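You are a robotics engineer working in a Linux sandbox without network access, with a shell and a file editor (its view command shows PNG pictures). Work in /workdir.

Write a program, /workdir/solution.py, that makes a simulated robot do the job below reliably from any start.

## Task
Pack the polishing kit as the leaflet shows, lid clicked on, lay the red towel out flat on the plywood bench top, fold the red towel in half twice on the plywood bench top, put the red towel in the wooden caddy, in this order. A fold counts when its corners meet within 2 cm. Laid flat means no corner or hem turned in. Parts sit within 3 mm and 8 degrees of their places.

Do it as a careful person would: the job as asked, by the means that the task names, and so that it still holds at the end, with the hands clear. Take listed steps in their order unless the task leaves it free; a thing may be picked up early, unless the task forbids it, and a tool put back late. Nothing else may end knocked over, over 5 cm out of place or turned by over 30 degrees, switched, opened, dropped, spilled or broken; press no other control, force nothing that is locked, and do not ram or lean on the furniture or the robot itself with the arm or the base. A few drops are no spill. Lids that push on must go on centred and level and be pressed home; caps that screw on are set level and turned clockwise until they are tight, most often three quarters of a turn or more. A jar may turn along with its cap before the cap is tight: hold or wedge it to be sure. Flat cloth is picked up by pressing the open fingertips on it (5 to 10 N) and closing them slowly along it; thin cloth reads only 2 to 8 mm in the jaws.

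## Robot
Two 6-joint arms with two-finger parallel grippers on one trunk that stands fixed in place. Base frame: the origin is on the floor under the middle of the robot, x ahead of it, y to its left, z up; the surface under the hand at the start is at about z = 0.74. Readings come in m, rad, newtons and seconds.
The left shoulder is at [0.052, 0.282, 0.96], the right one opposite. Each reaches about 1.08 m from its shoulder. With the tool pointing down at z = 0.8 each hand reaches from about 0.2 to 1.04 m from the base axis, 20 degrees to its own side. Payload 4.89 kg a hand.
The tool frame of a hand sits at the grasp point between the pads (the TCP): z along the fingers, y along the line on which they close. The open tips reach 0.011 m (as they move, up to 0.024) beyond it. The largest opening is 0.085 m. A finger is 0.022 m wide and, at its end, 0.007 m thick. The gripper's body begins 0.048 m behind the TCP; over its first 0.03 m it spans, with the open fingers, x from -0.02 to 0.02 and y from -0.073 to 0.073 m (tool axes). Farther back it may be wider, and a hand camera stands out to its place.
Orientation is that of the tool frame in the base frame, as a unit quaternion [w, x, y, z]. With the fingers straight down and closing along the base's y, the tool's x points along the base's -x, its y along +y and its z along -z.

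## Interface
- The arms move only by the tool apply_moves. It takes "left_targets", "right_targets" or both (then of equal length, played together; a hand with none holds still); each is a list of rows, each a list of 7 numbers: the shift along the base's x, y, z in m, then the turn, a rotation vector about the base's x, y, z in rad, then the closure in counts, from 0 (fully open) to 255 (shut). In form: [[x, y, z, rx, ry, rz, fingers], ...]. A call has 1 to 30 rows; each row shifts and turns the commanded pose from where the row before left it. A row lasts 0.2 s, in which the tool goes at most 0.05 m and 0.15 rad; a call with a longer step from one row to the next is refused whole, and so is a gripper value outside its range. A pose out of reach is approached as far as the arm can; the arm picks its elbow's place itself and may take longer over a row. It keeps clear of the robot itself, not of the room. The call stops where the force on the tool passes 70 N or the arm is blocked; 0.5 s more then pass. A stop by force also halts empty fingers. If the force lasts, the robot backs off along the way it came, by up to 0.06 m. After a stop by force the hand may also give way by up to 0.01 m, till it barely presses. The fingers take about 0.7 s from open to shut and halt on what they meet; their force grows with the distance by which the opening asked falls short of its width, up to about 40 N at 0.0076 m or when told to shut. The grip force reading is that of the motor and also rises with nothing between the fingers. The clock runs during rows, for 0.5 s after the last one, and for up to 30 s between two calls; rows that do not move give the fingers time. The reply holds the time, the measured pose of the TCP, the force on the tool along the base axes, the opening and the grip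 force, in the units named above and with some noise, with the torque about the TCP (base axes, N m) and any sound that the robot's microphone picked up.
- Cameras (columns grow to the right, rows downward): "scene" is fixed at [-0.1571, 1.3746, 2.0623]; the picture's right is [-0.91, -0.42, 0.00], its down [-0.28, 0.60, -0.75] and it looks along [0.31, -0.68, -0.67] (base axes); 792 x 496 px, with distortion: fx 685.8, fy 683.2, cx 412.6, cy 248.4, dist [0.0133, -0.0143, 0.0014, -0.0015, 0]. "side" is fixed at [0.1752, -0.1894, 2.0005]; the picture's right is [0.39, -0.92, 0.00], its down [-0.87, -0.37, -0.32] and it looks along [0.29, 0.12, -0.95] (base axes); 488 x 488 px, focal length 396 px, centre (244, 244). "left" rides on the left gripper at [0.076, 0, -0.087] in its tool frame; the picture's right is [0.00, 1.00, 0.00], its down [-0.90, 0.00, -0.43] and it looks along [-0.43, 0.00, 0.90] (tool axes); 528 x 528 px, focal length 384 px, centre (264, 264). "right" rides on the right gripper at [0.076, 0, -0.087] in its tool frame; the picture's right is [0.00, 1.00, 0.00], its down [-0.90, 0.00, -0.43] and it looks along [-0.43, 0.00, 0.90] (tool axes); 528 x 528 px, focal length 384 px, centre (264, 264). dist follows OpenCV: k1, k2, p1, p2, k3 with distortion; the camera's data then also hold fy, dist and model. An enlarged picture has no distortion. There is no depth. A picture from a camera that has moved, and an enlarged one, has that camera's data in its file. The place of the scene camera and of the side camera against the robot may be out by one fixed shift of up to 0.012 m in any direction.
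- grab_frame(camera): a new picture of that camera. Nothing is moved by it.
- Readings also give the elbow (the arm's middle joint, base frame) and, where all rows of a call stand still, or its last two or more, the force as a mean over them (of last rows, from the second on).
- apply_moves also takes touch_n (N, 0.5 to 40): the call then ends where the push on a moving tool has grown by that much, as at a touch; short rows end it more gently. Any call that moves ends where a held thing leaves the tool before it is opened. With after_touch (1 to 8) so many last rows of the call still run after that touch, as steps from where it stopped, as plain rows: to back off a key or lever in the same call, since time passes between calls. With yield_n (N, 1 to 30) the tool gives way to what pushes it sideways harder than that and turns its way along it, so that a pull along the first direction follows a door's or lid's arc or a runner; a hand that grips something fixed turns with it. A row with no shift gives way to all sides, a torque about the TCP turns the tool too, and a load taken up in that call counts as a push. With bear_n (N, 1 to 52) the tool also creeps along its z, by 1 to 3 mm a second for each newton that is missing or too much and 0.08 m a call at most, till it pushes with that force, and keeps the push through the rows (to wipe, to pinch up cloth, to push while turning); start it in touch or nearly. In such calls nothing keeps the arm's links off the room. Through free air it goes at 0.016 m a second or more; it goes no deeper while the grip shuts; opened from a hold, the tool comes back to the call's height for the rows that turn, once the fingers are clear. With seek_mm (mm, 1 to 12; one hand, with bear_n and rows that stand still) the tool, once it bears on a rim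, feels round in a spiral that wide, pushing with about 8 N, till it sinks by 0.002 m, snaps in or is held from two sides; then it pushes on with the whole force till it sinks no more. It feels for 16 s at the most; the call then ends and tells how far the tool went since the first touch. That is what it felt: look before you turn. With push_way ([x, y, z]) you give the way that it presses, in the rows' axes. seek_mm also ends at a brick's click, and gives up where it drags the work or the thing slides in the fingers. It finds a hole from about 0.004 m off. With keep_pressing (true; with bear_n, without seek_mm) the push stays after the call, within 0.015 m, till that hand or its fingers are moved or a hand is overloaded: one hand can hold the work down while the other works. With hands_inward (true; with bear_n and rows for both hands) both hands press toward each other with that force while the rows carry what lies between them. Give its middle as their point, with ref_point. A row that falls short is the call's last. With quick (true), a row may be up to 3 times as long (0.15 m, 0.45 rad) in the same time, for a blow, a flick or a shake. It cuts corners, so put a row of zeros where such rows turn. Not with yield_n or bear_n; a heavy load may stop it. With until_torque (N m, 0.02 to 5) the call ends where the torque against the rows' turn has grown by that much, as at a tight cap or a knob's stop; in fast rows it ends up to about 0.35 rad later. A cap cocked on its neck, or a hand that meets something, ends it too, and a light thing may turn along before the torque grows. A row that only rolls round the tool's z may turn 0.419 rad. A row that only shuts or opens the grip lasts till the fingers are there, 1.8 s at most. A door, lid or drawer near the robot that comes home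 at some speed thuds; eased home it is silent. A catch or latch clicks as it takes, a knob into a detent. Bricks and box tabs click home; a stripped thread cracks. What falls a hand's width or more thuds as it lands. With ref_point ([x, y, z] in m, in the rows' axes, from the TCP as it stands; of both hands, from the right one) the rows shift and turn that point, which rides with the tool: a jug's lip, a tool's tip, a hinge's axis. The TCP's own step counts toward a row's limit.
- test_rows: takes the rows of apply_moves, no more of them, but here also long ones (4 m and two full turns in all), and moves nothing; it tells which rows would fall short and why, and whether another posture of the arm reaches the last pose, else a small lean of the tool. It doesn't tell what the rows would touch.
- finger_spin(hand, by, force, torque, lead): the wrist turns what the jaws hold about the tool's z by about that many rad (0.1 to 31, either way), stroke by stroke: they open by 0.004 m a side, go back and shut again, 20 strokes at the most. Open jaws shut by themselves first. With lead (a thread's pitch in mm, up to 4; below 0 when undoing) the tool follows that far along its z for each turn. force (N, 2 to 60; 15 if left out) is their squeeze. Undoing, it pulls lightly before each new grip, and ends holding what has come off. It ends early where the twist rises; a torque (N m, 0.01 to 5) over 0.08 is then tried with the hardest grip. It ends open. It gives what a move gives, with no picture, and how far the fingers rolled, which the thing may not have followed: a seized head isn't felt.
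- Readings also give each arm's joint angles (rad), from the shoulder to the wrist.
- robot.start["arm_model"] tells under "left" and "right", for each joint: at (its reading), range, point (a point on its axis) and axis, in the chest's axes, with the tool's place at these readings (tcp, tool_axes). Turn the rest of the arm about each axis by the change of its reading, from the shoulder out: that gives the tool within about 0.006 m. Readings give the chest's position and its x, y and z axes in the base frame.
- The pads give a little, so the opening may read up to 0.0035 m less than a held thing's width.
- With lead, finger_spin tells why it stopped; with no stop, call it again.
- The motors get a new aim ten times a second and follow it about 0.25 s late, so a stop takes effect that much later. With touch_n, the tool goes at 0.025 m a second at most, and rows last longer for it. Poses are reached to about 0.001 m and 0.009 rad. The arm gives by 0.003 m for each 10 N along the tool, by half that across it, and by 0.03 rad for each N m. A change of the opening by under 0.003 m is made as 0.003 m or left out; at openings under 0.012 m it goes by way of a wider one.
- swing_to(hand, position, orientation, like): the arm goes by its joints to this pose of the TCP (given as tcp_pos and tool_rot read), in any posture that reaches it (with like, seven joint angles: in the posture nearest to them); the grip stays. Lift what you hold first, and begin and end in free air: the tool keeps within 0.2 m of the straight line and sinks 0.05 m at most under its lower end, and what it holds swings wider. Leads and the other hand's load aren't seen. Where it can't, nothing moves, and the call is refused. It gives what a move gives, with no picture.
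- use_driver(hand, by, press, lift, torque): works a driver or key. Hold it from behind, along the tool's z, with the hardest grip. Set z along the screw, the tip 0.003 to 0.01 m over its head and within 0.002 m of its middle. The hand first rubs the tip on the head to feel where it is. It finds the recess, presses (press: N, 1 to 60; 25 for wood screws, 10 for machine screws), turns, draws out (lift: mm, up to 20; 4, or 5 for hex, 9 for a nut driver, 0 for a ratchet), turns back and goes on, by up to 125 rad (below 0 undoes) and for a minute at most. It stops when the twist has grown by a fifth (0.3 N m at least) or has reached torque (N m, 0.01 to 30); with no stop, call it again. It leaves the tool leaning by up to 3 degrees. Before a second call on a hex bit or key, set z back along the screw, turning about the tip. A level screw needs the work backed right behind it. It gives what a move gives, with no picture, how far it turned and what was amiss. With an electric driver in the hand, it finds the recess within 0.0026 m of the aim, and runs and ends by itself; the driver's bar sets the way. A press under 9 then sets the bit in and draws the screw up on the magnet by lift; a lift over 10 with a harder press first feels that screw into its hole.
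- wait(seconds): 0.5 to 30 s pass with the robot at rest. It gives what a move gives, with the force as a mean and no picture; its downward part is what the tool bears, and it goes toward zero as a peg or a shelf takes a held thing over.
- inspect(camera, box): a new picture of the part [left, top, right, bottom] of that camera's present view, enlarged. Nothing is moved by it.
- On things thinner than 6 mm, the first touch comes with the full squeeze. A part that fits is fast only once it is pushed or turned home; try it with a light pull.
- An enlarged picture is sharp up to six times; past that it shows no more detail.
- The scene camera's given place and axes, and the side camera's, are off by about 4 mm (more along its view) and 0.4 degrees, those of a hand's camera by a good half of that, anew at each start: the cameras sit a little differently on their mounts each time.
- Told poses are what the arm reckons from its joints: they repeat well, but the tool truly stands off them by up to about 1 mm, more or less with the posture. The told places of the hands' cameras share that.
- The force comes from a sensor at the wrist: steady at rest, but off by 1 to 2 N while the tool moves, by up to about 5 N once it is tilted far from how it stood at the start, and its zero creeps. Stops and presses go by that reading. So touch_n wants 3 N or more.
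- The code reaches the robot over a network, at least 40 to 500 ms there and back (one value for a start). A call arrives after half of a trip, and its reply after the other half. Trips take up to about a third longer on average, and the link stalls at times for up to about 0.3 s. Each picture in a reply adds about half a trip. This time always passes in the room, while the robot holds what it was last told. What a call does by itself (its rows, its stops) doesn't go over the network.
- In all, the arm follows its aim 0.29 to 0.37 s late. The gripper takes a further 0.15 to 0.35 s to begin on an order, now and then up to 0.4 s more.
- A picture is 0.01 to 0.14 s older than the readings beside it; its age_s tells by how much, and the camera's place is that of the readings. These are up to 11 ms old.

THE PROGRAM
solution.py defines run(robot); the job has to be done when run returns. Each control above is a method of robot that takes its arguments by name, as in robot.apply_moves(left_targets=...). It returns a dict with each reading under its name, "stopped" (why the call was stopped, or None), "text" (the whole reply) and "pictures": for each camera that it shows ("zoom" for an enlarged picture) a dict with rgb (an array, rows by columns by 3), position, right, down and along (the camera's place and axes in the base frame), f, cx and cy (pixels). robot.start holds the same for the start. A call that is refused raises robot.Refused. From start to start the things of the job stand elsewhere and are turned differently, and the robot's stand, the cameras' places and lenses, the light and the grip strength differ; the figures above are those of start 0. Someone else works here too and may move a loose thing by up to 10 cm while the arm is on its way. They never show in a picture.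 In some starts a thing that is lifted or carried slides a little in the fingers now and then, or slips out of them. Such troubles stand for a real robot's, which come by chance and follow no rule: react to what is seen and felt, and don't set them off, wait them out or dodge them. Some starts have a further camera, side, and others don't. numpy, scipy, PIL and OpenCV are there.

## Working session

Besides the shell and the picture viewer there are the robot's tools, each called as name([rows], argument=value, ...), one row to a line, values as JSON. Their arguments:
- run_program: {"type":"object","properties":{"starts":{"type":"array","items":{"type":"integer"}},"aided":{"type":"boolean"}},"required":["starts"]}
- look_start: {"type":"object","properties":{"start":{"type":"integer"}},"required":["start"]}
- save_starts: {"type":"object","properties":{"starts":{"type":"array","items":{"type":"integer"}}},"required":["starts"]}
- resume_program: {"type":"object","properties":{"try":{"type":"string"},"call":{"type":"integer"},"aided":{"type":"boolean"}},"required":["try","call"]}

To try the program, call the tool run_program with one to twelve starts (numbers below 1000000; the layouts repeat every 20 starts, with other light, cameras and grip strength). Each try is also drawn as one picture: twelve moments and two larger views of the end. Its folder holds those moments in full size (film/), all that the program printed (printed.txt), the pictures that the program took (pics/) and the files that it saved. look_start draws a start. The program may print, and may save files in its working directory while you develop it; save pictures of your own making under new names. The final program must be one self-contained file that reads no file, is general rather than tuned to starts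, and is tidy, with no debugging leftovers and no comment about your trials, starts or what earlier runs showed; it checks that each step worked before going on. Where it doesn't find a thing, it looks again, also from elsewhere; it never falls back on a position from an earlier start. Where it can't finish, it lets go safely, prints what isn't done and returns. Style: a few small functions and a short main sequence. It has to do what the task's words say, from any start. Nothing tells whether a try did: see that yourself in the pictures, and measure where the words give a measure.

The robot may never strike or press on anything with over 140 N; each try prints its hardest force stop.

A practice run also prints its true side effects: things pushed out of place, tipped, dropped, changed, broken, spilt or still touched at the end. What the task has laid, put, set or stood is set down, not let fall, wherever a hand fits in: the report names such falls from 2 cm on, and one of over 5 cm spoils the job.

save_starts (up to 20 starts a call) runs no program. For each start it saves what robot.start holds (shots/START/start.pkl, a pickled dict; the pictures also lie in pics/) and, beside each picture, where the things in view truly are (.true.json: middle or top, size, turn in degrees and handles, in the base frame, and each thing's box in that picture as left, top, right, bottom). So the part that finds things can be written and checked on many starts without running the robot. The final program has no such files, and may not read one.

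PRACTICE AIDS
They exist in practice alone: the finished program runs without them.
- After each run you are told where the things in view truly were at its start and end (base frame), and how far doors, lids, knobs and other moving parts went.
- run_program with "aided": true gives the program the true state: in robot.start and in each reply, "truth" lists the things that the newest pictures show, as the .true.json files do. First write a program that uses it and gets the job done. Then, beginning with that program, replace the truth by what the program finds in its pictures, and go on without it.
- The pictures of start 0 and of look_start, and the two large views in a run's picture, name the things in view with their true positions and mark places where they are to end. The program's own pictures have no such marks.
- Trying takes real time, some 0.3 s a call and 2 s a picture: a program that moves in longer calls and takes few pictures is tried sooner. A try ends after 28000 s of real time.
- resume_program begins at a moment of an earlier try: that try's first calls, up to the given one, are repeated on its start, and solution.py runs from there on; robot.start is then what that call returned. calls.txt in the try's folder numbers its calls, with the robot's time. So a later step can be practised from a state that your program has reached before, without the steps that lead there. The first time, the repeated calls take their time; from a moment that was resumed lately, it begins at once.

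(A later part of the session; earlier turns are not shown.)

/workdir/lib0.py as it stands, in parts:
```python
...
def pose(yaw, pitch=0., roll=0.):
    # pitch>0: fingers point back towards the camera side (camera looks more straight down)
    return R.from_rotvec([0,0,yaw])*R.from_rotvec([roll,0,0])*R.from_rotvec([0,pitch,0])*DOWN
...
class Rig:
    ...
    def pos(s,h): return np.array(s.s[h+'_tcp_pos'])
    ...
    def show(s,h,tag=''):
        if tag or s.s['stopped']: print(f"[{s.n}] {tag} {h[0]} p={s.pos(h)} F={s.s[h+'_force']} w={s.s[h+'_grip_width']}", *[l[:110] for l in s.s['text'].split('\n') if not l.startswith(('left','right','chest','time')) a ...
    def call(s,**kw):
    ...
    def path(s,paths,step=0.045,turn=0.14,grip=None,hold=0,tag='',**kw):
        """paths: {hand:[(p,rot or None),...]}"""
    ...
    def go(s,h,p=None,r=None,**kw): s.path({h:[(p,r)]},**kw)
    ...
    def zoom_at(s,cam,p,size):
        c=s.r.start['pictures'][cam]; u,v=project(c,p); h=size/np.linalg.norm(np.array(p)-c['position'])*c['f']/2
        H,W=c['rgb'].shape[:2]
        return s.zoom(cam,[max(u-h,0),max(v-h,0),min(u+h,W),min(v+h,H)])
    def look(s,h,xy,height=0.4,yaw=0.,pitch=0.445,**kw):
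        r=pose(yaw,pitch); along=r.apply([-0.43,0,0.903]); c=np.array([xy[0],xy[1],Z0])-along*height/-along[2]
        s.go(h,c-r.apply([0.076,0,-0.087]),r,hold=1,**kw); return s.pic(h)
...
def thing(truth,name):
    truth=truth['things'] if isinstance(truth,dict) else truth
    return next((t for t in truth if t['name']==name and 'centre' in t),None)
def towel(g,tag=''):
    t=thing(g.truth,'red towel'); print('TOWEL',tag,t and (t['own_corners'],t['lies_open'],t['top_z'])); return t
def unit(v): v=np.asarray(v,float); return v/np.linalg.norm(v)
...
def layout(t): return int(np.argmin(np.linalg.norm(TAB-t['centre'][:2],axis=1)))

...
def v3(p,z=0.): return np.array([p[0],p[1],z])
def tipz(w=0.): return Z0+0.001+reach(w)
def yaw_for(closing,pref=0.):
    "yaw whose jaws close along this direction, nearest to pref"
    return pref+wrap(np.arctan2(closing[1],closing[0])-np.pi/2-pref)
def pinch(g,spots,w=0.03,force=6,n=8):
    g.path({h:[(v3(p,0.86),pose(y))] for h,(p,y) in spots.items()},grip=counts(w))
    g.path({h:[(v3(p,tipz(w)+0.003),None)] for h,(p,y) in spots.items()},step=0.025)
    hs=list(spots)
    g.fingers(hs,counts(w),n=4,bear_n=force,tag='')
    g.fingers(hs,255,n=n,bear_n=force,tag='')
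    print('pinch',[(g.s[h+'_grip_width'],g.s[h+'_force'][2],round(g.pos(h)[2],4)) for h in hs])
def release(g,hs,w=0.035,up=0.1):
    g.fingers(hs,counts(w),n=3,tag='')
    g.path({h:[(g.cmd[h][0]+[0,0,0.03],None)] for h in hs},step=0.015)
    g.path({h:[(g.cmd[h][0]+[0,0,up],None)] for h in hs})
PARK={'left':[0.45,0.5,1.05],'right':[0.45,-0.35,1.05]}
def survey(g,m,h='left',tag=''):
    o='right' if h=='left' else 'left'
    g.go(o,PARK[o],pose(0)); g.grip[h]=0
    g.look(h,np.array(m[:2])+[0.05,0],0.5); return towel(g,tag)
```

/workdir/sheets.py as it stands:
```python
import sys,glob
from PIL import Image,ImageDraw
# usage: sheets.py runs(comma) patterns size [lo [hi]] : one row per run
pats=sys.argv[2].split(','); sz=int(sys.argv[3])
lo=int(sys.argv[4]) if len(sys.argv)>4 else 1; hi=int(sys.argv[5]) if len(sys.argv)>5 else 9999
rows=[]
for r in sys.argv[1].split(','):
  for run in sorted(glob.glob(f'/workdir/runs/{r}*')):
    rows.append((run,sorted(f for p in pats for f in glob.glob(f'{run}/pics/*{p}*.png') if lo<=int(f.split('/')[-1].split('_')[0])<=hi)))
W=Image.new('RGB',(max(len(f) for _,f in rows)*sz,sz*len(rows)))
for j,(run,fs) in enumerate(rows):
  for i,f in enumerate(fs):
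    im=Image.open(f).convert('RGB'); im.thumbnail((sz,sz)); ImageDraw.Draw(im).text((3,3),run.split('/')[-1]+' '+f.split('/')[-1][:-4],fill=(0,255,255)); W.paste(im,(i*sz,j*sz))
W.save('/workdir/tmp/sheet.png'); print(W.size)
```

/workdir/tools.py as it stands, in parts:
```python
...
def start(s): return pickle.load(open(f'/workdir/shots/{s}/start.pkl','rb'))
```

run_program(starts=[1,2,7,8], aided=true)

```text
start 1: the program ran to its end; ended at 32 s after 14 calls; force stops 0; side effects: none; picture: runs/006_start1/film.png
truly, at the start (base frame, m): wooden caddy middle [0.749, -0.358, 0.755], turned -2.0 degrees; wax tin middle [0.777, -0.127, 0.755], turned -88.0 degrees; round waxing brush middle [0.739, -0.043, 0.776], turned 24.0 degrees; phial of polish middle [0.561, -0.261, 0.776], turned -47.0 degrees; carnauba stick middle [0.521, -0.15, 0.765], turned 50.0 degrees; tin lid middle [0.668, -0.132, 0.745], turned -139.0 degrees; red towel middle [0.634, 0.195, 0.744], its own corners [[0.594, 0.167, 0.742], [0.493, 0.013, 0.741], [0.634, 0.237, 0.742], [0.787, 0.369, 0.741]], 68% lying open; plywood bench top top [0.79, -0.035, 0.74], turned -90.0 degrees; wooden caddy top [0.748, -0.395, 0.745], turned -2.0 degrees
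truly, at the end (base frame, m): wooden caddy middle [0.749, -0.358, 0.755], turned -2.0 degrees; wax tin middle [0.777, -0.127, 0.755], turned -88.0 degrees; round waxing brush middle [0.739, -0.043, 0.776], turned 24.0 degrees; phial of polish middle [0.561, -0.261, 0.776], turned -47.0 degrees; carnauba stick middle [0.521, -0.15, 0.765], turned 50.0 degrees; tin lid middle [0.668, -0.132, 0.745], turned -139.0 degrees; red towel middle [0.638, 0.194, 0.751], its own corners [[0.548, 0.264, 0.741], [0.504, 0.016, 0.741], [0.727, 0.123, 0.741], [0.777, 0.366, 0.741]], 42% lying open; plywood bench top top [0.79, -0.035, 0.74], turned -90.0 degrees; wooden caddy top [0.748, -0.395, 0.745], turned -2.0 degrees
pinch [(0.0018, 6.2, np.float64(0.7657)), (0.0018, 6.0, np.float64(0.7657))]
TOWEL  ([[0.55, 0.264, 0.741], [0.493, 0.017, 0.881], [0.726, 0.124, 0.741], [0.787, 0.366, 0.885]], 0.34, 0.892)
TOWEL  ([[0.549, 0.264, 0.741], [0.495, 0.015, 0.741], [0.727, 0.123, 0.741], [0.784, 0.369, 0.741]], 0.4, 0.778)
TOWEL  ([[0.548, 0.264, 0.741], [0.504, 0.016, 0.741], [0.727, 0.123, 0.741], [0.777, 0.366, 0.741]], 0.42, 0.772)

start 2: the program ran to its end; ended at 34 s after 14 calls; force stops 0; side effects: none; picture: runs/006_start2/film.png
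truly, at the start (base frame, m): wooden caddy middle [0.619, -0.336, 0.755], turned 6.0 degrees; wax tin middle [0.819, 0.042, 0.755], turned 124.0 degrees; round waxing brush middle [0.794, -0.154, 0.776], turned 0.0 degrees; phial of polish middle [0.518, -0.114, 0.776], turned -86.0 degrees; carnauba stick middle [0.698, 0.013, 0.765], turned -165.0 degrees; tin lid middle [0.837, -0.061, 0.745], turned -80.0 degrees; red towel middle [0.689, 0.226, 0.744], its own corners [[0.65, 0.197, 0.742], [0.552, 0.041, 0.741], [0.688, 0.268, 0.742], [0.838, 0.403, 0.741]], 68% lying open; plywood bench top top [0.79, 0.015, 0.74], turned -90.0 degrees; wooden caddy top [0.623, -0.373, 0.745], turned 6.0 degrees
truly, at the end (base frame, m): wooden caddy middle [0.619, -0.336, 0.755], turned 6.0 degrees; wax tin middle [0.819, 0.042, 0.755], turned 124.0 degrees; round waxing brush middle [0.794, -0.154, 0.776], turned 0.0 degrees; phial of polish middle [0.518, -0.114, 0.776], turned -86.0 degrees; carnauba stick middle [0.698, 0.013, 0.765], turned -165.0 degrees; tin lid middle [0.837, -0.061, 0.745], turned -80.0 degrees; red towel middle [0.664, 0.245, 0.75], its own corners [[0.6, 0.293, 0.741], [0.496, 0.092, 0.741], [0.792, 0.148, 0.741], [0.777, 0.438, 0.741]], 49% lying open; plywood bench top top [0.79, 0.015, 0.74], turned -90.0 degrees; wooden caddy top [0.623, -0.373, 0.745], turned 6.0 degrees
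pinch [(0.0021, 5.3, np.float64(0.7652)), (0.0024, 5.6, np.float64(0.7658))]
TOWEL  ([[0.601, 0.294, 0.741], [0.553, 0.042, 0.888], [0.79, 0.15, 0.741], [0.835, 0.402, 0.886]], 0.36, 0.892)
TOWEL  ([[0.601, 0.293, 0.741], [0.507, 0.079, 0.752], [0.792, 0.148, 0.741], [0.789, 0.439, 0.745]], 0.46, 0.782)
TOWEL  ([[0.6, 0.293, 0.741], [0.496, 0.092, 0.741], [0.792, 0.148, 0.741], [0.777, 0.438, 0.741]], 0.49, 0.774)

start 7: the program ran to its end; ended at 28 s after 14 calls; force stops 0; side effects: none; picture: runs/006_start7/film.png
truly, at the start (base frame, m): wooden caddy middle [0.691, -0.268, 0.755], turned -91.0 degrees; wax tin middle [0.771, -0.011, 0.755], turned 172.0 degrees; round waxing brush middle [0.864, -0.079, 0.776], turned -67.0 degrees; phial of polish middle [0.599, -0.038, 0.776], turned 176.0 degrees; carnauba stick middle [0.666, -0.061, 0.765], turned 42.0 degrees; tin lid middle [0.766, -0.098, 0.745], turned 88.0 degrees; red towel middle [0.695, 0.205, 0.744], its own corners [[0.652, 0.18, 0.742], [0.539, 0.035, 0.741], [0.698, 0.247, 0.742], [0.861, 0.366, 0.741]], 68% lying open; plywood bench top top [0.84, 0.015, 0.74], turned -90.0 degrees; wooden caddy top [0.655, -0.268, 0.745], turned -91.0 degrees
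truly, at the end (base frame, m): wooden caddy middle [0.691, -0.268, 0.755], turned -91.0 degrees; wax tin middle [0.771, -0.011, 0.755], turned 172.0 degrees; round waxing brush middle [0.864, -0.079, 0.776], turned -67.0 degrees; phial of polish middle [0.599, -0.038, 0.776], turned 176.0 degrees; carnauba stick middle [0.666, -0.061, 0.765], turned 42.0 degrees; tin lid middle [0.766, -0.098, 0.745], turned 88.0 degrees; red towel middle [0.654, 0.247, 0.747], its own corners [[0.64, 0.255, 0.741], [0.452, 0.146, 0.725], [0.759, 0.146, 0.741], [0.767, 0.448, 0.753]], 46% lying open; plywood bench top top [0.84, 0.015, 0.74], turned -90.0 degrees; wooden caddy top [0.655, -0.268, 0.745], turned -91.0 degrees
pinch [(0.0015, 5.3, np.float64(0.7655)), (0.002, 5.4, np.float64(0.7658))]
TOWEL  ([[0.639, 0.256, 0.741], [0.541, 0.037, 0.916], [0.756, 0.147, 0.741], [0.861, 0.361, 0.913]], 0.24, 0.922)
TOWEL  ([[0.639, 0.255, 0.741], [0.455, 0.125, 0.734], [0.759, 0.146, 0.741], [0.776, 0.448, 0.742]], 0.45, 0.77)
TOWEL  ([[0.64, 0.255, 0.741], [0.452, 0.146, 0.725], [0.759, 0.146, 0.741], [0.767, 0.448, 0.753]], 0.46, 0.769)

start 8: the program ran to its end; ended at 33 s after 14 calls; force stops 0; side effects: none; picture: runs/006_start8/film.png
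truly, at the start (base frame, m): wooden caddy middle [0.721, -0.292, 0.755], turned 104.0 degrees; wax tin middle [0.878, -0.03, 0.755], turned -172.0 degrees; round waxing brush middle [0.534, -0.042, 0.776], turned -161.0 degrees; phial of polish middle [0.717, 0.006, 0.776], turned 72.0 degrees; carnauba stick middle [0.634, -0.023, 0.765], turned -69.0 degrees; tin lid middle [0.731, -0.092, 0.745], turned 98.0 degrees; red towel middle [0.719, 0.257, 0.744], its own corners [[0.676, 0.234, 0.742], [0.555, 0.095, 0.741], [0.725, 0.299, 0.742], [0.893, 0.409, 0.741]], 67% lying open; plywood bench top top [0.84, 0.015, 0.74], turned -90.0 degrees; wooden caddy top [0.757, -0.283, 0.745], turned 104.0 degrees
truly, at the end (base frame, m): wooden caddy middle [0.721, -0.292, 0.755], turned 104.0 degrees; wax tin middle [0.878, -0.03, 0.755], turned -172.0 degrees; round waxing brush middle [0.534, -0.042, 0.776], turned -161.0 degrees; phial of polish middle [0.717, 0.006, 0.776], turned 72.0 degrees; carnauba stick middle [0.634, -0.023, 0.765], turned -69.0 degrees; tin lid middle [0.731, -0.092, 0.745], turned 98.0 degrees; red towel middle [0.74, 0.236, 0.749], its own corners [[0.623, 0.354, 0.741], [0.614, 0.049, 0.753], [0.815, 0.155, 0.741], [0.931, 0.362, 0.751]], 49% lying open; plywood bench top top [0.84, 0.015, 0.74], turned -90.0 degrees; wooden caddy top [0.757, -0.283, 0.745], turned 104.0 degrees
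pinch [(0.001, 6.2, np.float64(0.7655)), (0.0024, 5.0, np.float64(0.7654))]
TOWEL  ([[0.628, 0.349, 0.741], [0.558, 0.098, 0.872], [0.815, 0.154, 0.741], [0.893, 0.405, 0.863]], 0.44, 0.875)
TOWEL  ([[0.627, 0.353, 0.741], [0.601, 0.052, 0.752], [0.815, 0.154, 0.741], [0.921, 0.368, 0.752]], 0.5, 0.775)
TOWEL  ([[0.623, 0.354, 0.741], [0.614, 0.049, 0.753], [0.815, 0.155, 0.741], [0.931, 0.362, 0.751]], 0.49, 0.774)
```

```bash
cd /workdir; python3 sheets.py 006 left,zoom 350
```

```text
(1050, 1400)
```

View /workdir/tmp/sheet.png

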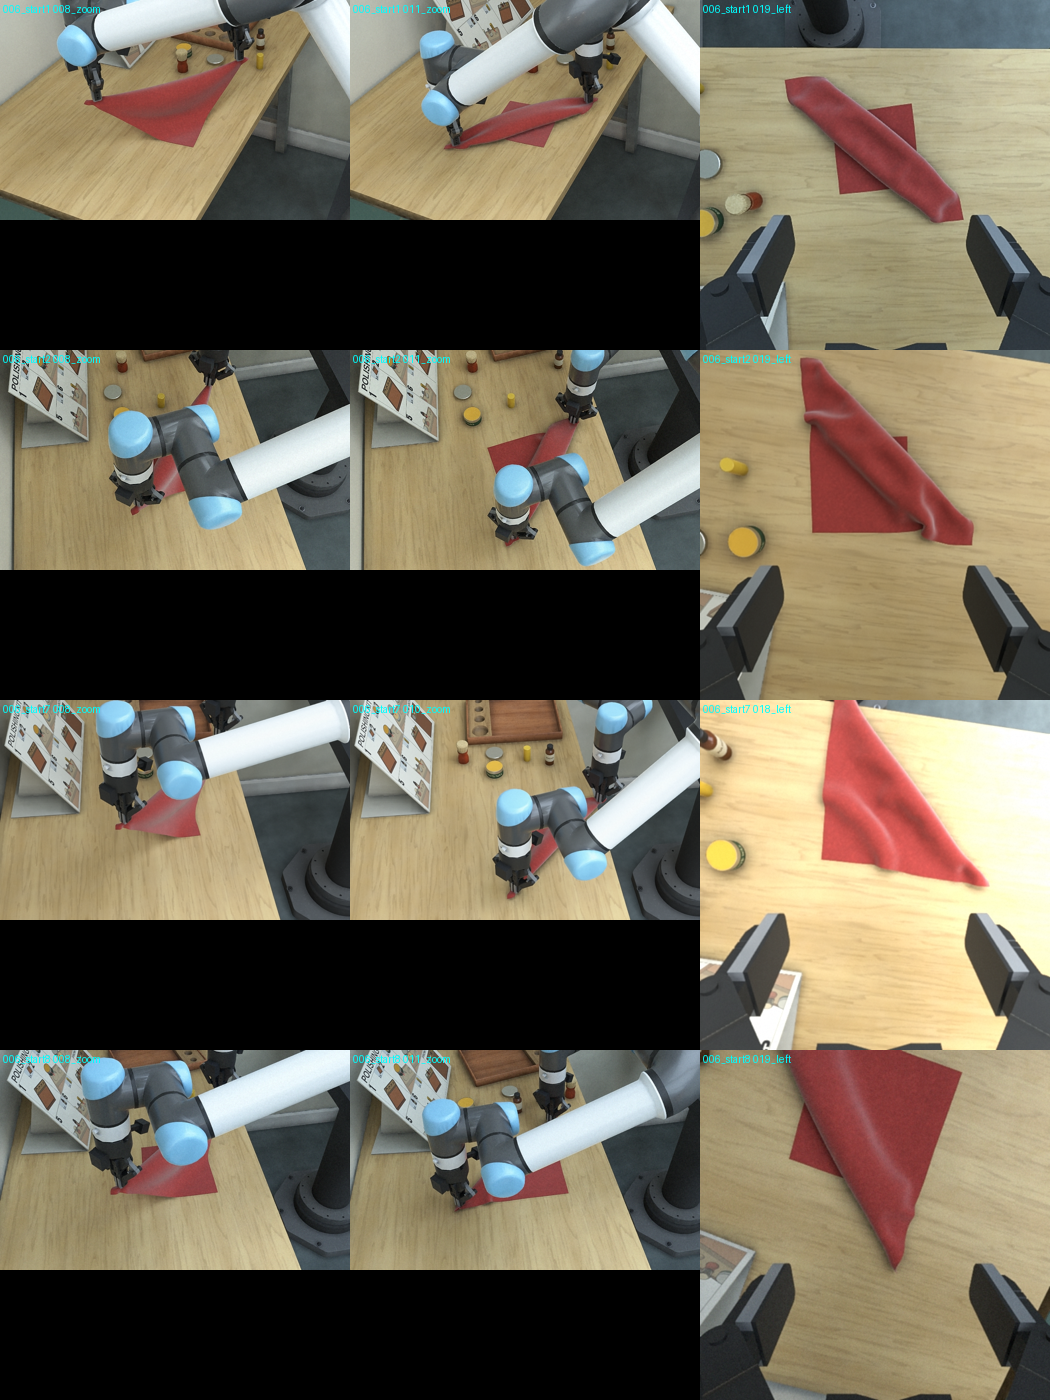

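```bash
cd /workdir
python3 - <<'EOF'
s=open('/workdir/lib0.py').read()
s=s.replace("g.look(h,np.array(m[:2])+[0.05,0],0.5); return towel(g,tag)","g.look(h,np.array(m[:2])+[0.07,0],0.52,pitch=0.); return towel(g,tag)")
s=s.replace("if tag or s.s['stopped']: print(","if tag or s.s['stopped'] or np.linalg.norm(s.pos(h)-s.cmd[h][0])>0.005: print(")
s=s.replace("round(g.pos(h)[2],4)","round(float(g.pos(h)[2]),4)")
open('/workdir/lib0.py','w').write(s)
EOF
cat > exp.py <<'EOF'
def run(robot):
    g=Rig(robot); g.truth=robot.start['truth']; t=thing(g.truth,'red towel'); L=layout(t)
    C=lambda t:np.array(t['own_corners'])[:,:2]
    oc=C(t); m=(oc[1]+oc[3])/2; d=unit(oc[3]-oc[1]); n=np.array([-d[1],d[0]])
    def snap(): g.zoom_at('scene',[*m,0.78],0.6)
    lift,ratio,w2={1:(0.0,1.2,0.04),2:(0.03,1.0,0.06),9:(0.06,1.5,0.05),11:(0.015,1.2,0.03)}[L]
    both=['left','right']
    P={'left':oc[3]-0.035*d,'right':oc[1]+0.035*d}
    pinch(g,{h:(p,yaw_for(n)) for h,p in P.items()})
    g.path({h:[(v3(p,tipz()+0.14),None),(v3(p,tipz()+0.004),None)] for h,p in P.items()},step=0.02)
    release(g,both)
    oc=C(survey(g,m)); e=unit(oc[0]-oc[2]); m=(oc[0]+oc[2])/2
    P={'left':oc[0]-0.03*e,'right':oc[2]+0.03*e}
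    pinch(g,{h:(p,yaw_for([-e[1],e[0]])) for h,p in P.items()})
    S={'left':1,'right':-1}
    g.path({h:[(v3(P[h],tipz()+0.004+lift),None),(v3(m+S[h]*e*0.2,tipz()+0.004+lift),None),(v3(m+S[h]*e*0.202,tipz()+0.003),None)] for h in both},step=0.015,tag='pull')
    release(g,both)
    oc=C(survey(g,m)); m=oc.mean(0)
    print('sides',np.linalg.norm(oc-np.roll(oc,1,0),axis=1))
    a=(oc[0]+oc[3])/2; b=(oc[1]+oc[2])/2; v=unit(a-b); u=np.array([v[1],-v[0]])
    P={'left':a-0.02*v,'right':b+0.02*v}
    pinch(g,{h:(p,yaw_for(u)) for h,p in P.items()})
    H=0.185
    g.path({h:[(v3(p,tipz()+0.1),None),(v3(p+u*0.1*ratio,tipz()+H),None)] for h,p in P.items()},step=0.02,hold=3); snap()
    g.path({h:[(v3(p+u*(0.1-H)*ratio,tipz()+0.004),None)] for h,p in P.items()},step=0.015)
    release(g,both)
    t=survey(g,m); oc=C(t); print('gaps',np.linalg.norm(oc[0]-oc[3]),np.linalg.norm(oc[1]-oc[2]))
    a=(oc[0]+oc[3])/2; b=(oc[1]+oc[2])/2; v=unit(a-b); u=np.array([v[1],-v[0]])
    p=(a+b)/2-0.08*u
    pinch(g,{'right':(p,yaw_for(v))},w=w2) if g.go('left',PARK['left'],pose(0)) is None else 0
    g.path({'right':[(v3(p,tipz()+0.1),None),(v3(p+v*0.1*ratio,tipz()+H),None)]},step=0.02,hold=3); snap()
    g.go('right',v3(p+v*(0.1-H)*ratio,tipz()+0.006),step=0.015)
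    release(g,['right'])
    t=survey(g,p)
EOF
cat lib0.py exp.py > solution.py
```

```text
(no output)
```

run_program(starts=[1,2,9,11], aided=true)

```text
start 1: the program ran to its end; ended at 155 s after 49 calls; force stops 0; side effects: none; picture: runs/007_start1/film.png
truly, at the start (base frame, m): wooden caddy middle [0.749, -0.358, 0.755], turned -2.0 degrees; wax tin middle [0.777, -0.127, 0.755], turned -88.0 degrees; round waxing brush middle [0.739, -0.043, 0.776], turned 24.0 degrees; phial of polish middle [0.561, -0.261, 0.776], turned -47.0 degrees; carnauba stick middle [0.521, -0.15, 0.765], turned 50.0 degrees; tin lid middle [0.668, -0.132, 0.745], turned -139.0 degrees; red towel middle [0.634, 0.195, 0.744], its own corners [[0.594, 0.167, 0.742], [0.493, 0.013, 0.741], [0.634, 0.237, 0.742], [0.787, 0.369, 0.741]], 68% lying open; plywood bench top top [0.79, -0.035, 0.74], turned -90.0 degrees; wooden caddy top [0.748, -0.395, 0.745], turned -2.0 degrees
truly, at the end (base frame, m): wooden caddy middle [0.749, -0.358, 0.755], turned -2.0 degrees; wax tin middle [0.777, -0.127, 0.755], turned -88.0 degrees; round waxing brush middle [0.739, -0.043, 0.776], turned 24.0 degrees; phial of polish middle [0.561, -0.261, 0.776], turned -47.0 degrees; carnauba stick middle [0.521, -0.15, 0.765], turned 50.0 degrees; tin lid middle [0.668, -0.132, 0.745], turned -139.0 degrees; red towel middle [0.618, 0.148, 0.744], its own corners [[0.669, 0.25, 0.743], [0.67, 0.247, 0.742], [0.684, 0.232, 0.741], [0.683, 0.236, 0.75]], 27% lying open; plywood bench top top [0.79, -0.035, 0.74], turned -90.0 degrees; wooden caddy top [0.748, -0.395, 0.745], turned -2.0 degrees
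pinch [(0.0021, 6.4, 0.7656), (0.0021, 6.6, 0.7657)]
TOWEL  ([[0.532, 0.277, 0.741], [0.505, 0.012, 0.745], [0.743, 0.11, 0.741], [0.791, 0.354, 0.741]], 0.45, 0.787)
pinch [(0.0021, 6.6, 0.7656), (0.0021, 6.6, 0.7657)]
[16] pull l p=[0.4788 0.3195 0.7665] F=[0.0, -0.8, 0.5] w=0.0021
[16] pull r p=[0.7964 0.0674 0.7659] F=[-1.9, 0.6, 3.3] w=0.0021
TOWEL  ([[0.455, 0.337, 0.748], [0.511, 0.019, 0.741], [0.818, 0.048, 0.746], [0.775, 0.362, 0.741]], 0.9, 0.764)
sides [0.321  0.3229 0.3084 0.3169]
pinch [(0.0024, 5.0, 0.7656), (0.0024, 5.8, 0.7657)]
TOWEL  ([[0.66, 0.364, 0.741], [0.714, 0.041, 0.741], [0.718, 0.035, 0.748], [0.667, 0.357, 0.745]], 0.51, 0.761)
gaps 0.009899494936611674 0.007211102550927979
pinch [(0.0032, 6.5, 0.7661)]
[41]  r p=[0.5901 0.301  0.9442] F=[0.0, 0.0, -1.0] w=0.0032
[45]  r p=[0.6259 0.0807 0.7945] F=[0.0, 0.5, -0.4] w=0.0353
[46]  r p=[0.6262 0.0808 0.8949] F=[-0.1, -0.4, 0.0] w=0.0353
[47]  r p=[ 0.4482 -0.3545  1.0427] F=[0.0, -0.4, -0.6] w=0.0353
TOWEL  ([[0.669, 0.25, 0.743], [0.67, 0.247, 0.742], [0.684, 0.232, 0.741], [0.683, 0.236, 0.75]], 0.27, 0.765)

start 2: the program ran to its end; ended at 132 s after 49 calls; force stops 2, the hardest at 88 N; side effects: none; picture: runs/007_start2/film.png
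truly, at the start (base frame, m): wooden caddy middle [0.619, -0.336, 0.755], turned 6.0 degrees; wax tin middle [0.819, 0.042, 0.755], turned 124.0 degrees; round waxing brush middle [0.794, -0.154, 0.776], turned 0.0 degrees; phial of polish middle [0.518, -0.114, 0.776], turned -86.0 degrees; carnauba stick middle [0.698, 0.013, 0.765], turned -165.0 degrees; tin lid middle [0.837, -0.061, 0.745], turned -80.0 degrees; red towel middle [0.689, 0.226, 0.744], its own corners [[0.65, 0.197, 0.742], [0.552, 0.041, 0.741], [0.688, 0.268, 0.742], [0.838, 0.403, 0.741]], 68% lying open; plywood bench top top [0.79, 0.015, 0.74], turned -90.0 degrees; wooden caddy top [0.623, -0.373, 0.745], turned 6.0 degrees
truly, at the end (base frame, m): wooden caddy middle [0.619, -0.336, 0.755], turned 6.0 degrees; wax tin middle [0.819, 0.042, 0.755], turned 124.0 degrees; round waxing brush middle [0.794, -0.154, 0.776], turned 0.0 degrees; phial of polish middle [0.518, -0.114, 0.776], turned -86.0 degrees; carnauba stick middle [0.698, 0.013, 0.765], turned -165.0 degrees; tin lid middle [0.837, -0.061, 0.745], turned -80.0 degrees; red towel middle [0.65, 0.175, 0.756], its own corners [[0.715, 0.218, 0.741], [0.664, 0.075, 0.741], [0.67, 0.251, 0.763], [0.697, 0.282, 0.741]], 20% lying open; plywood bench top top [0.79, 0.015, 0.74], turned -90.0 degrees; wooden caddy top [0.623, -0.373, 0.745], turned 6.0 degrees
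052 0.8267] F=[0.2, -0.1, -0.8] w=0.0353
[18]  r p=[0.7866 0.1484 0.8252] F=[-0.5, -0.2, 0.0] w=0.0347
[19]  l p=[0.5842 0.3053 0.8602] F=[0.3, 0.5, -0.7] w=0.0353
[19]  r p=[0.7865 0.1482 0.8251] F=[-0.9, -0.3, -0.7] w=0.0347
[20]  r p=[ 0.3845 -0.3067  0.9753] F=[-0.5, 0.4, -0.9] w=0.0347
[21]  l p=[0.6435 0.1832 1.1354] F=[0.1, 0.3, -0.5] w=0.0851
TOWEL  ([[0.553, 0.323, 0.759], [0.584, 0.03, 0.749], [0.823, 0.134, 0.742], [0.842, 0.386, 0.757]], 0.56, 0.77)
sides [0.2958 0.2946 0.2606 0.2527]
[23]  l p=[0.7529 0.2912 0.8222] F=[0.1, -0.1, 0.0] w=0.0301
[23]  r p=[0.6379 0.146  0.7859] F=[-0.3, -0.7, -0.5] w=0.0301
[24]  l p=[0.7517 0.29   0.7683] F=[-0.7, -0.4, 0.8] w=0.0304 stops so far: 1, the hardest at 79 N stopped in row 4 (right hand): the force on the tool passed its limit at 79 N (the readings are from after the
[24]  r p=[0.6408 0.1479 0.7618] F=[-2.1, -0.5, 0.5] w=0.0766 stops so far: 1, the hardest at 79 N stopped in row 4 (right hand): the force on the tool passed its limit at 79 N (the readings are from after the
pinch [(0.0032, 5.3, 0.7667), (0.0028, 7.0, 0.7665)]
[27]  r p=[0.7922 0.1046 0.9384] F=[-0.1, 5.0, -0.6] w=0.0021 stops so far: 1, the hardest at 79 N
[29]  r p=[0.6112 0.0992 0.7639] F=[7.7, 0.8, 12.9] w=0.0018 stops so far: 1, the hardest at 79 N
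[30]  r p=[0.6115 0.0987 0.7641] F=[-0.9, 0.4, 0.0] w=0.0347 stops so far: 1, the hardest at 79 N
[31]  r p=[0.607  0.0992 0.7869] F=[0.0, -0.5, 0.3] w=0.0347 stops so far: 1, the hardest at 79 N
[32]  r p=[0.6069 0.0989 0.8865] F=[0.1, -0.2, -0.8] w=0.0347 stops so far: 1, the hardest at 79 N
[33]  r p=[ 0.4383 -0.3507  1.0373] F=[-0.2, -0.7, -0.9] w=0.0347 stops so far: 1, the hardest at 79 N
TOWEL  ([[0.762, 0.218, 0.741], [0.679, 0.04, 0.741], [0.773, 0.332, 0.753], [0.744, 0.362, 0.741]], 0.4, 0.784)
gaps 0.1451206394693739 0.3067572330035594
[37]  r p=[0.6505 0.2569 0.8474] F=[-0.6, -0.4, 1.0] w=0.0595 stops so far: 1, the hardest at 79 N
[38]  r p=[0.6509 0.257  0.7599] F=[-2.1, -1.7, 17.1] w=0.0623 stops so far: 1, the hardest at 79 N
pinch [(0.0066, 7.6, 0.7663)]
[41]  r p=[0.6633 0.2656 0.8685] F=[-0.1, -0.1, 0.0] w=0.0038 stops so far: 1, the hardest at 79 N
[43]  r p=[0.6347 0.1344 0.7691] F=[0.3, -1.5, 3.4] w=0.0038 stops so far: 2, the hardest at 88 N stopped in row 16 (right hand): the force on the tool passed its limit at 88 N (the readings are from after th
TOWEL  ([[0.715, 0.218, 0.741], [0.664, 0.075, 0.741], [0.67, 0.251, 0.763], [0.697, 0.282, 0.741]], 0.2, 0.797)

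start 9: the program ran to its end; ended at 143 s after 49 calls; force stops 1, the hardest at 70 N; side effects: none; picture: runs/007_start9/film.png
truly, at the start (base frame, m): wooden caddy middle [0.824, -0.503, 0.755], turned 8.0 degrees; wax tin middle [0.898, -0.139, 0.755], turned 18.0 degrees; round waxing brush middle [0.986, -0.274, 0.776], turned -80.0 degrees; phial of polish middle [0.831, -0.218, 0.776], turned -137.0 degrees; carnauba stick middle [0.74, -0.26, 0.765], turned 18.0 degrees; tin lid middle [0.795, -0.093, 0.745], turned -3.0 degrees; red towel middle [0.753, 0.137, 0.744], its own corners [[0.709, 0.117, 0.742], [0.581, -0.015, 0.741], [0.761, 0.179, 0.742], [0.935, 0.28, 0.741]], 68% lying open; plywood bench top top [0.89, -0.085, 0.74], turned -90.0 degrees; wooden caddy top [0.829, -0.54, 0.745], turned 8.0 degrees
truly, at the end (base frame, m): wooden caddy middle [0.824, -0.503, 0.755], turned 8.0 degrees; wax tin middle [0.898, -0.139, 0.755], turned 18.0 degrees; round waxing brush middle [0.986, -0.274, 0.776], turned -80.0 degrees; phial of polish middle [0.831, -0.218, 0.776], turned -137.0 degrees; carnauba stick middle [0.74, -0.26, 0.765], turned 18.0 degrees; tin lid middle [0.795, -0.093, 0.745], turned -3.0 degrees; red towel middle [0.648, 0.041, 0.746], its own corners [[0.715, 0.146, 0.741], [0.703, 0.119, 0.741], [0.731, 0.104, 0.744], [0.704, 0.137, 0.744]], 28% lying open; plywood bench top top [0.89, -0.085, 0.74], turned -90.0 degrees; wooden caddy top [0.829, -0.54, 0.745], turned 8.0 degrees
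51 0.2718 0.8234] F=[0.3, -0.6, 0.2] w=0.0304
[23]  r p=[0.76   0.0002 0.8124] F=[-0.2, -0.5, 0.2] w=0.0304
[24]  l p=[0.7551 0.2718 0.7694] F=[-0.6, 0.0, -0.9] w=0.0304 stops so far: 1, the hardest at 70 N stopped in row 4 (right hand): the force on the tool passed its limit at 70 N (the readings are from after the
[24]  r p=[0.7612 0.0003 0.765 ] F=[-1.0, -0.3, 4.5] w=0.0307 stops so far: 1, the hardest at 70 N stopped in row 4 (right hand): the force on the tool passed its limit at 70 N (the readings are from after the
pinch [(0.0016, 4.5, 0.7663), (0.0023, 6.1, 0.7655)]
[27]  l p=[0.8725 0.2765 0.9286] F=[0.1, -0.4, -0.2] w=0.0016 stops so far: 1, the hardest at 70 N
[27]  r p=[0.8606 0.0012 0.918 ] F=[0.2, -0.2, 0.0] w=0.0023 stops so far: 1, the hardest at 70 N
[29]  l p=[0.6016 0.2699 0.7659] F=[10.8, -0.7, 40.9] w=0.0016 stops so far: 1, the hardest at 70 N
[29]  r p=[ 0.5922 -0.0035  0.7655] F=[14.6, -1.4, 56.0] w=0.0023 stops so far: 1, the hardest at 70 N
[30]  l p=[0.6016 0.2704 0.7668] F=[0.4, -0.3, -0.1] w=0.0356 stops so far: 1, the hardest at 70 N
[30]  r p=[ 0.5824 -0.004   0.7432] F=[-0.8, 3.5, 15.1] w=0.0624 stops so far: 1, the hardest at 70 N
[31]  l p=[0.5949 0.2696 0.7767] F=[1.1, -0.5, -0.4] w=0.0356 stops so far: 1, the hardest at 70 N stopped in row 2 (right hand): the held thing left the tool; the commanded pose is now the measured one
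[31]  r p=[ 0.5823 -0.0059  0.7661] F=[0.0, 0.1, -0.4] w=0.0525 stops so far: 1, the hardest at 70 N stopped in row 2 (right hand): the held thing left the tool; the commanded pose is now the measured one
TOWEL  ([[0.763, 0.285, 0.741], [0.707, -0.038, 0.741], [0.741, -0.032, 0.741], [0.733, 0.295, 0.744]], 0.5, 0.766)
gaps 0.03162277660168382 0.03452535300326417
pinch [(0.006, 5.8, 0.7658)]
[41]  r p=[0.6629 0.2484 0.9276] F=[0.0, -0.4, 0.0] w=0.006 stops so far: 1, the hardest at 70 N
[43]  r p=[ 0.6455 -0.0229  0.7666] F=[-0.5, 9.0, 35.2] w=0.0065 stops so far: 1, the hardest at 70 N
[44]  r p=[ 0.6461 -0.0245  0.7685] F=[-0.1, 0.4, 0.3] w=0.0351 stops so far: 1, the hardest at 70 N
[45]  r p=[ 0.6426 -0.0276  0.7784] F=[-0.5, -0.2, -0.5] w=0.0351 stops so far: 1, the hardest at 70 N
[46]  r p=[ 0.6421 -0.0275  0.8788] F=[0.1, -0.5, -0.1] w=0.0351 stops so far: 1, the hardest at 70 N
[47]  r p=[ 0.4449 -0.3833  1.0267] F=[0.3, 0.2, 0.3] w=0.0351 stops so far: 1, the hardest at 70 N
TOWEL  ([[0.715, 0.146, 0.741], [0.703, 0.119, 0.741], [0.731, 0.104, 0.744], [0.704, 0.137, 0.744]], 0.28, 0.771)

start 11: the program ran to its end; ended at 129 s after 49 calls; force stops 1, the hardest at 84 N; side effects: none; picture: runs/007_start11/film.png
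truly, at the start (base frame, m): wooden caddy middle [0.684, -0.364, 0.755], turned -31.0 degrees; wax tin middle [0.761, -0.022, 0.755], turned -90.0 degrees; round waxing brush middle [0.59, -0.049, 0.776], turned 129.0 degrees; phial of polish middle [0.5, -0.086, 0.776], turned -31.0 degrees; carnauba stick middle [0.521, -0.033, 0.765], turned -73.0 degrees; tin lid middle [0.789, -0.106, 0.745], turned 138.0 degrees; red towel middle [0.668, 0.24, 0.744], its own corners [[0.622, 0.222, 0.742], [0.485, 0.099, 0.741], [0.678, 0.28, 0.742], [0.858, 0.37, 0.741]], 68% lying open; plywood bench top top [0.79, 0.015, 0.74], turned -90.0 degrees; wooden caddy top [0.665, -0.395, 0.745], turned -31.0 degrees
truly, at the end (base frame, m): wooden caddy middle [0.684, -0.364, 0.755], turned -31.0 degrees; wax tin middle [0.761, -0.022, 0.755], turned -90.0 degrees; round waxing brush middle [0.59, -0.049, 0.776], turned 129.0 degrees; phial of polish middle [0.5, -0.086, 0.776], turned -31.0 degrees; carnauba stick middle [0.521, -0.033, 0.765], turned -73.0 degrees; tin lid middle [0.789, -0.106, 0.745], turned 138.0 degrees; red towel middle [0.643, 0.17, 0.749], its own corners [[0.667, 0.347, 0.741], [0.678, 0.045, 0.741], [0.721, 0.159, 0.747], [0.732, 0.224, 0.743]], 33% lying open; plywood bench top top [0.79, 0.015, 0.74], turned -90.0 degrees; wooden caddy top [0.665, -0.395, 0.745], turned -31.0 degrees
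pinch [(0.0017, 6.4, 0.7651), (0.0021, 5.0, 0.7661)]
TOWEL  ([[0.587, 0.345, 0.741], [0.493, 0.1, 0.741], [0.748, 0.134, 0.741], [0.858, 0.357, 0.741]], 0.46, 0.787)
pinch [(0.0021, 5.1, 0.7652), (0.0008, 6.3, 0.7663)]
[16] pull l p=[0.5447 0.4002 0.7667] F=[-0.1, -0.4, 0.1] w=0.0021
[16] pull r p=[0.7899 0.0799 0.7663] F=[-0.9, 0.6, 2.3] w=0.0008
TOWEL  ([[0.526, 0.424, 0.747], [0.5, 0.103, 0.741], [0.792, 0.045, 0.741], [0.845, 0.365, 0.741]], 0.9, 0.762)
sides [0.3244 0.3221 0.2977 0.3244]
pinch [(0.0023, 6.1, 0.7653), (0.004, 5.8, 0.7666)]
TOWEL  ([[0.733, 0.4, 0.741], [0.694, 0.074, 0.741], [0.698, 0.066, 0.744], [0.736, 0.39, 0.746]], 0.49, 0.774)
gaps 0.01044030650891056 0.008944271909999154
[37]  r p=[0.6359 0.2428 0.855 ] F=[-0.1, 0.2, 0.0] w=0.0304
pinch [(0.0021, 5.6, 0.7666)]
[41]  r p=[0.6393 0.2807 0.8895] F=[0.6, -0.5, -1.2] w=0.0021
[43]  r p=[0.6232 0.0925 0.7679] F=[0.4, -1.9, 4.7] w=0.0021 stops so far: 1, the hardest at 84 N stopped in row 20 (right hand): the force on the tool passed its limit at 84 N (the readings are from after th
TOWEL  ([[0.667, 0.347, 0.741], [0.678, 0.045, 0.741], [0.721, 0.159, 0.747], [0.732, 0.224, 0.743]], 0.33, 0.776)
```

```bash
cd /workdir; python3 sheets.py 007 left,zoom 320
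```

```text
(1920, 1280)
```

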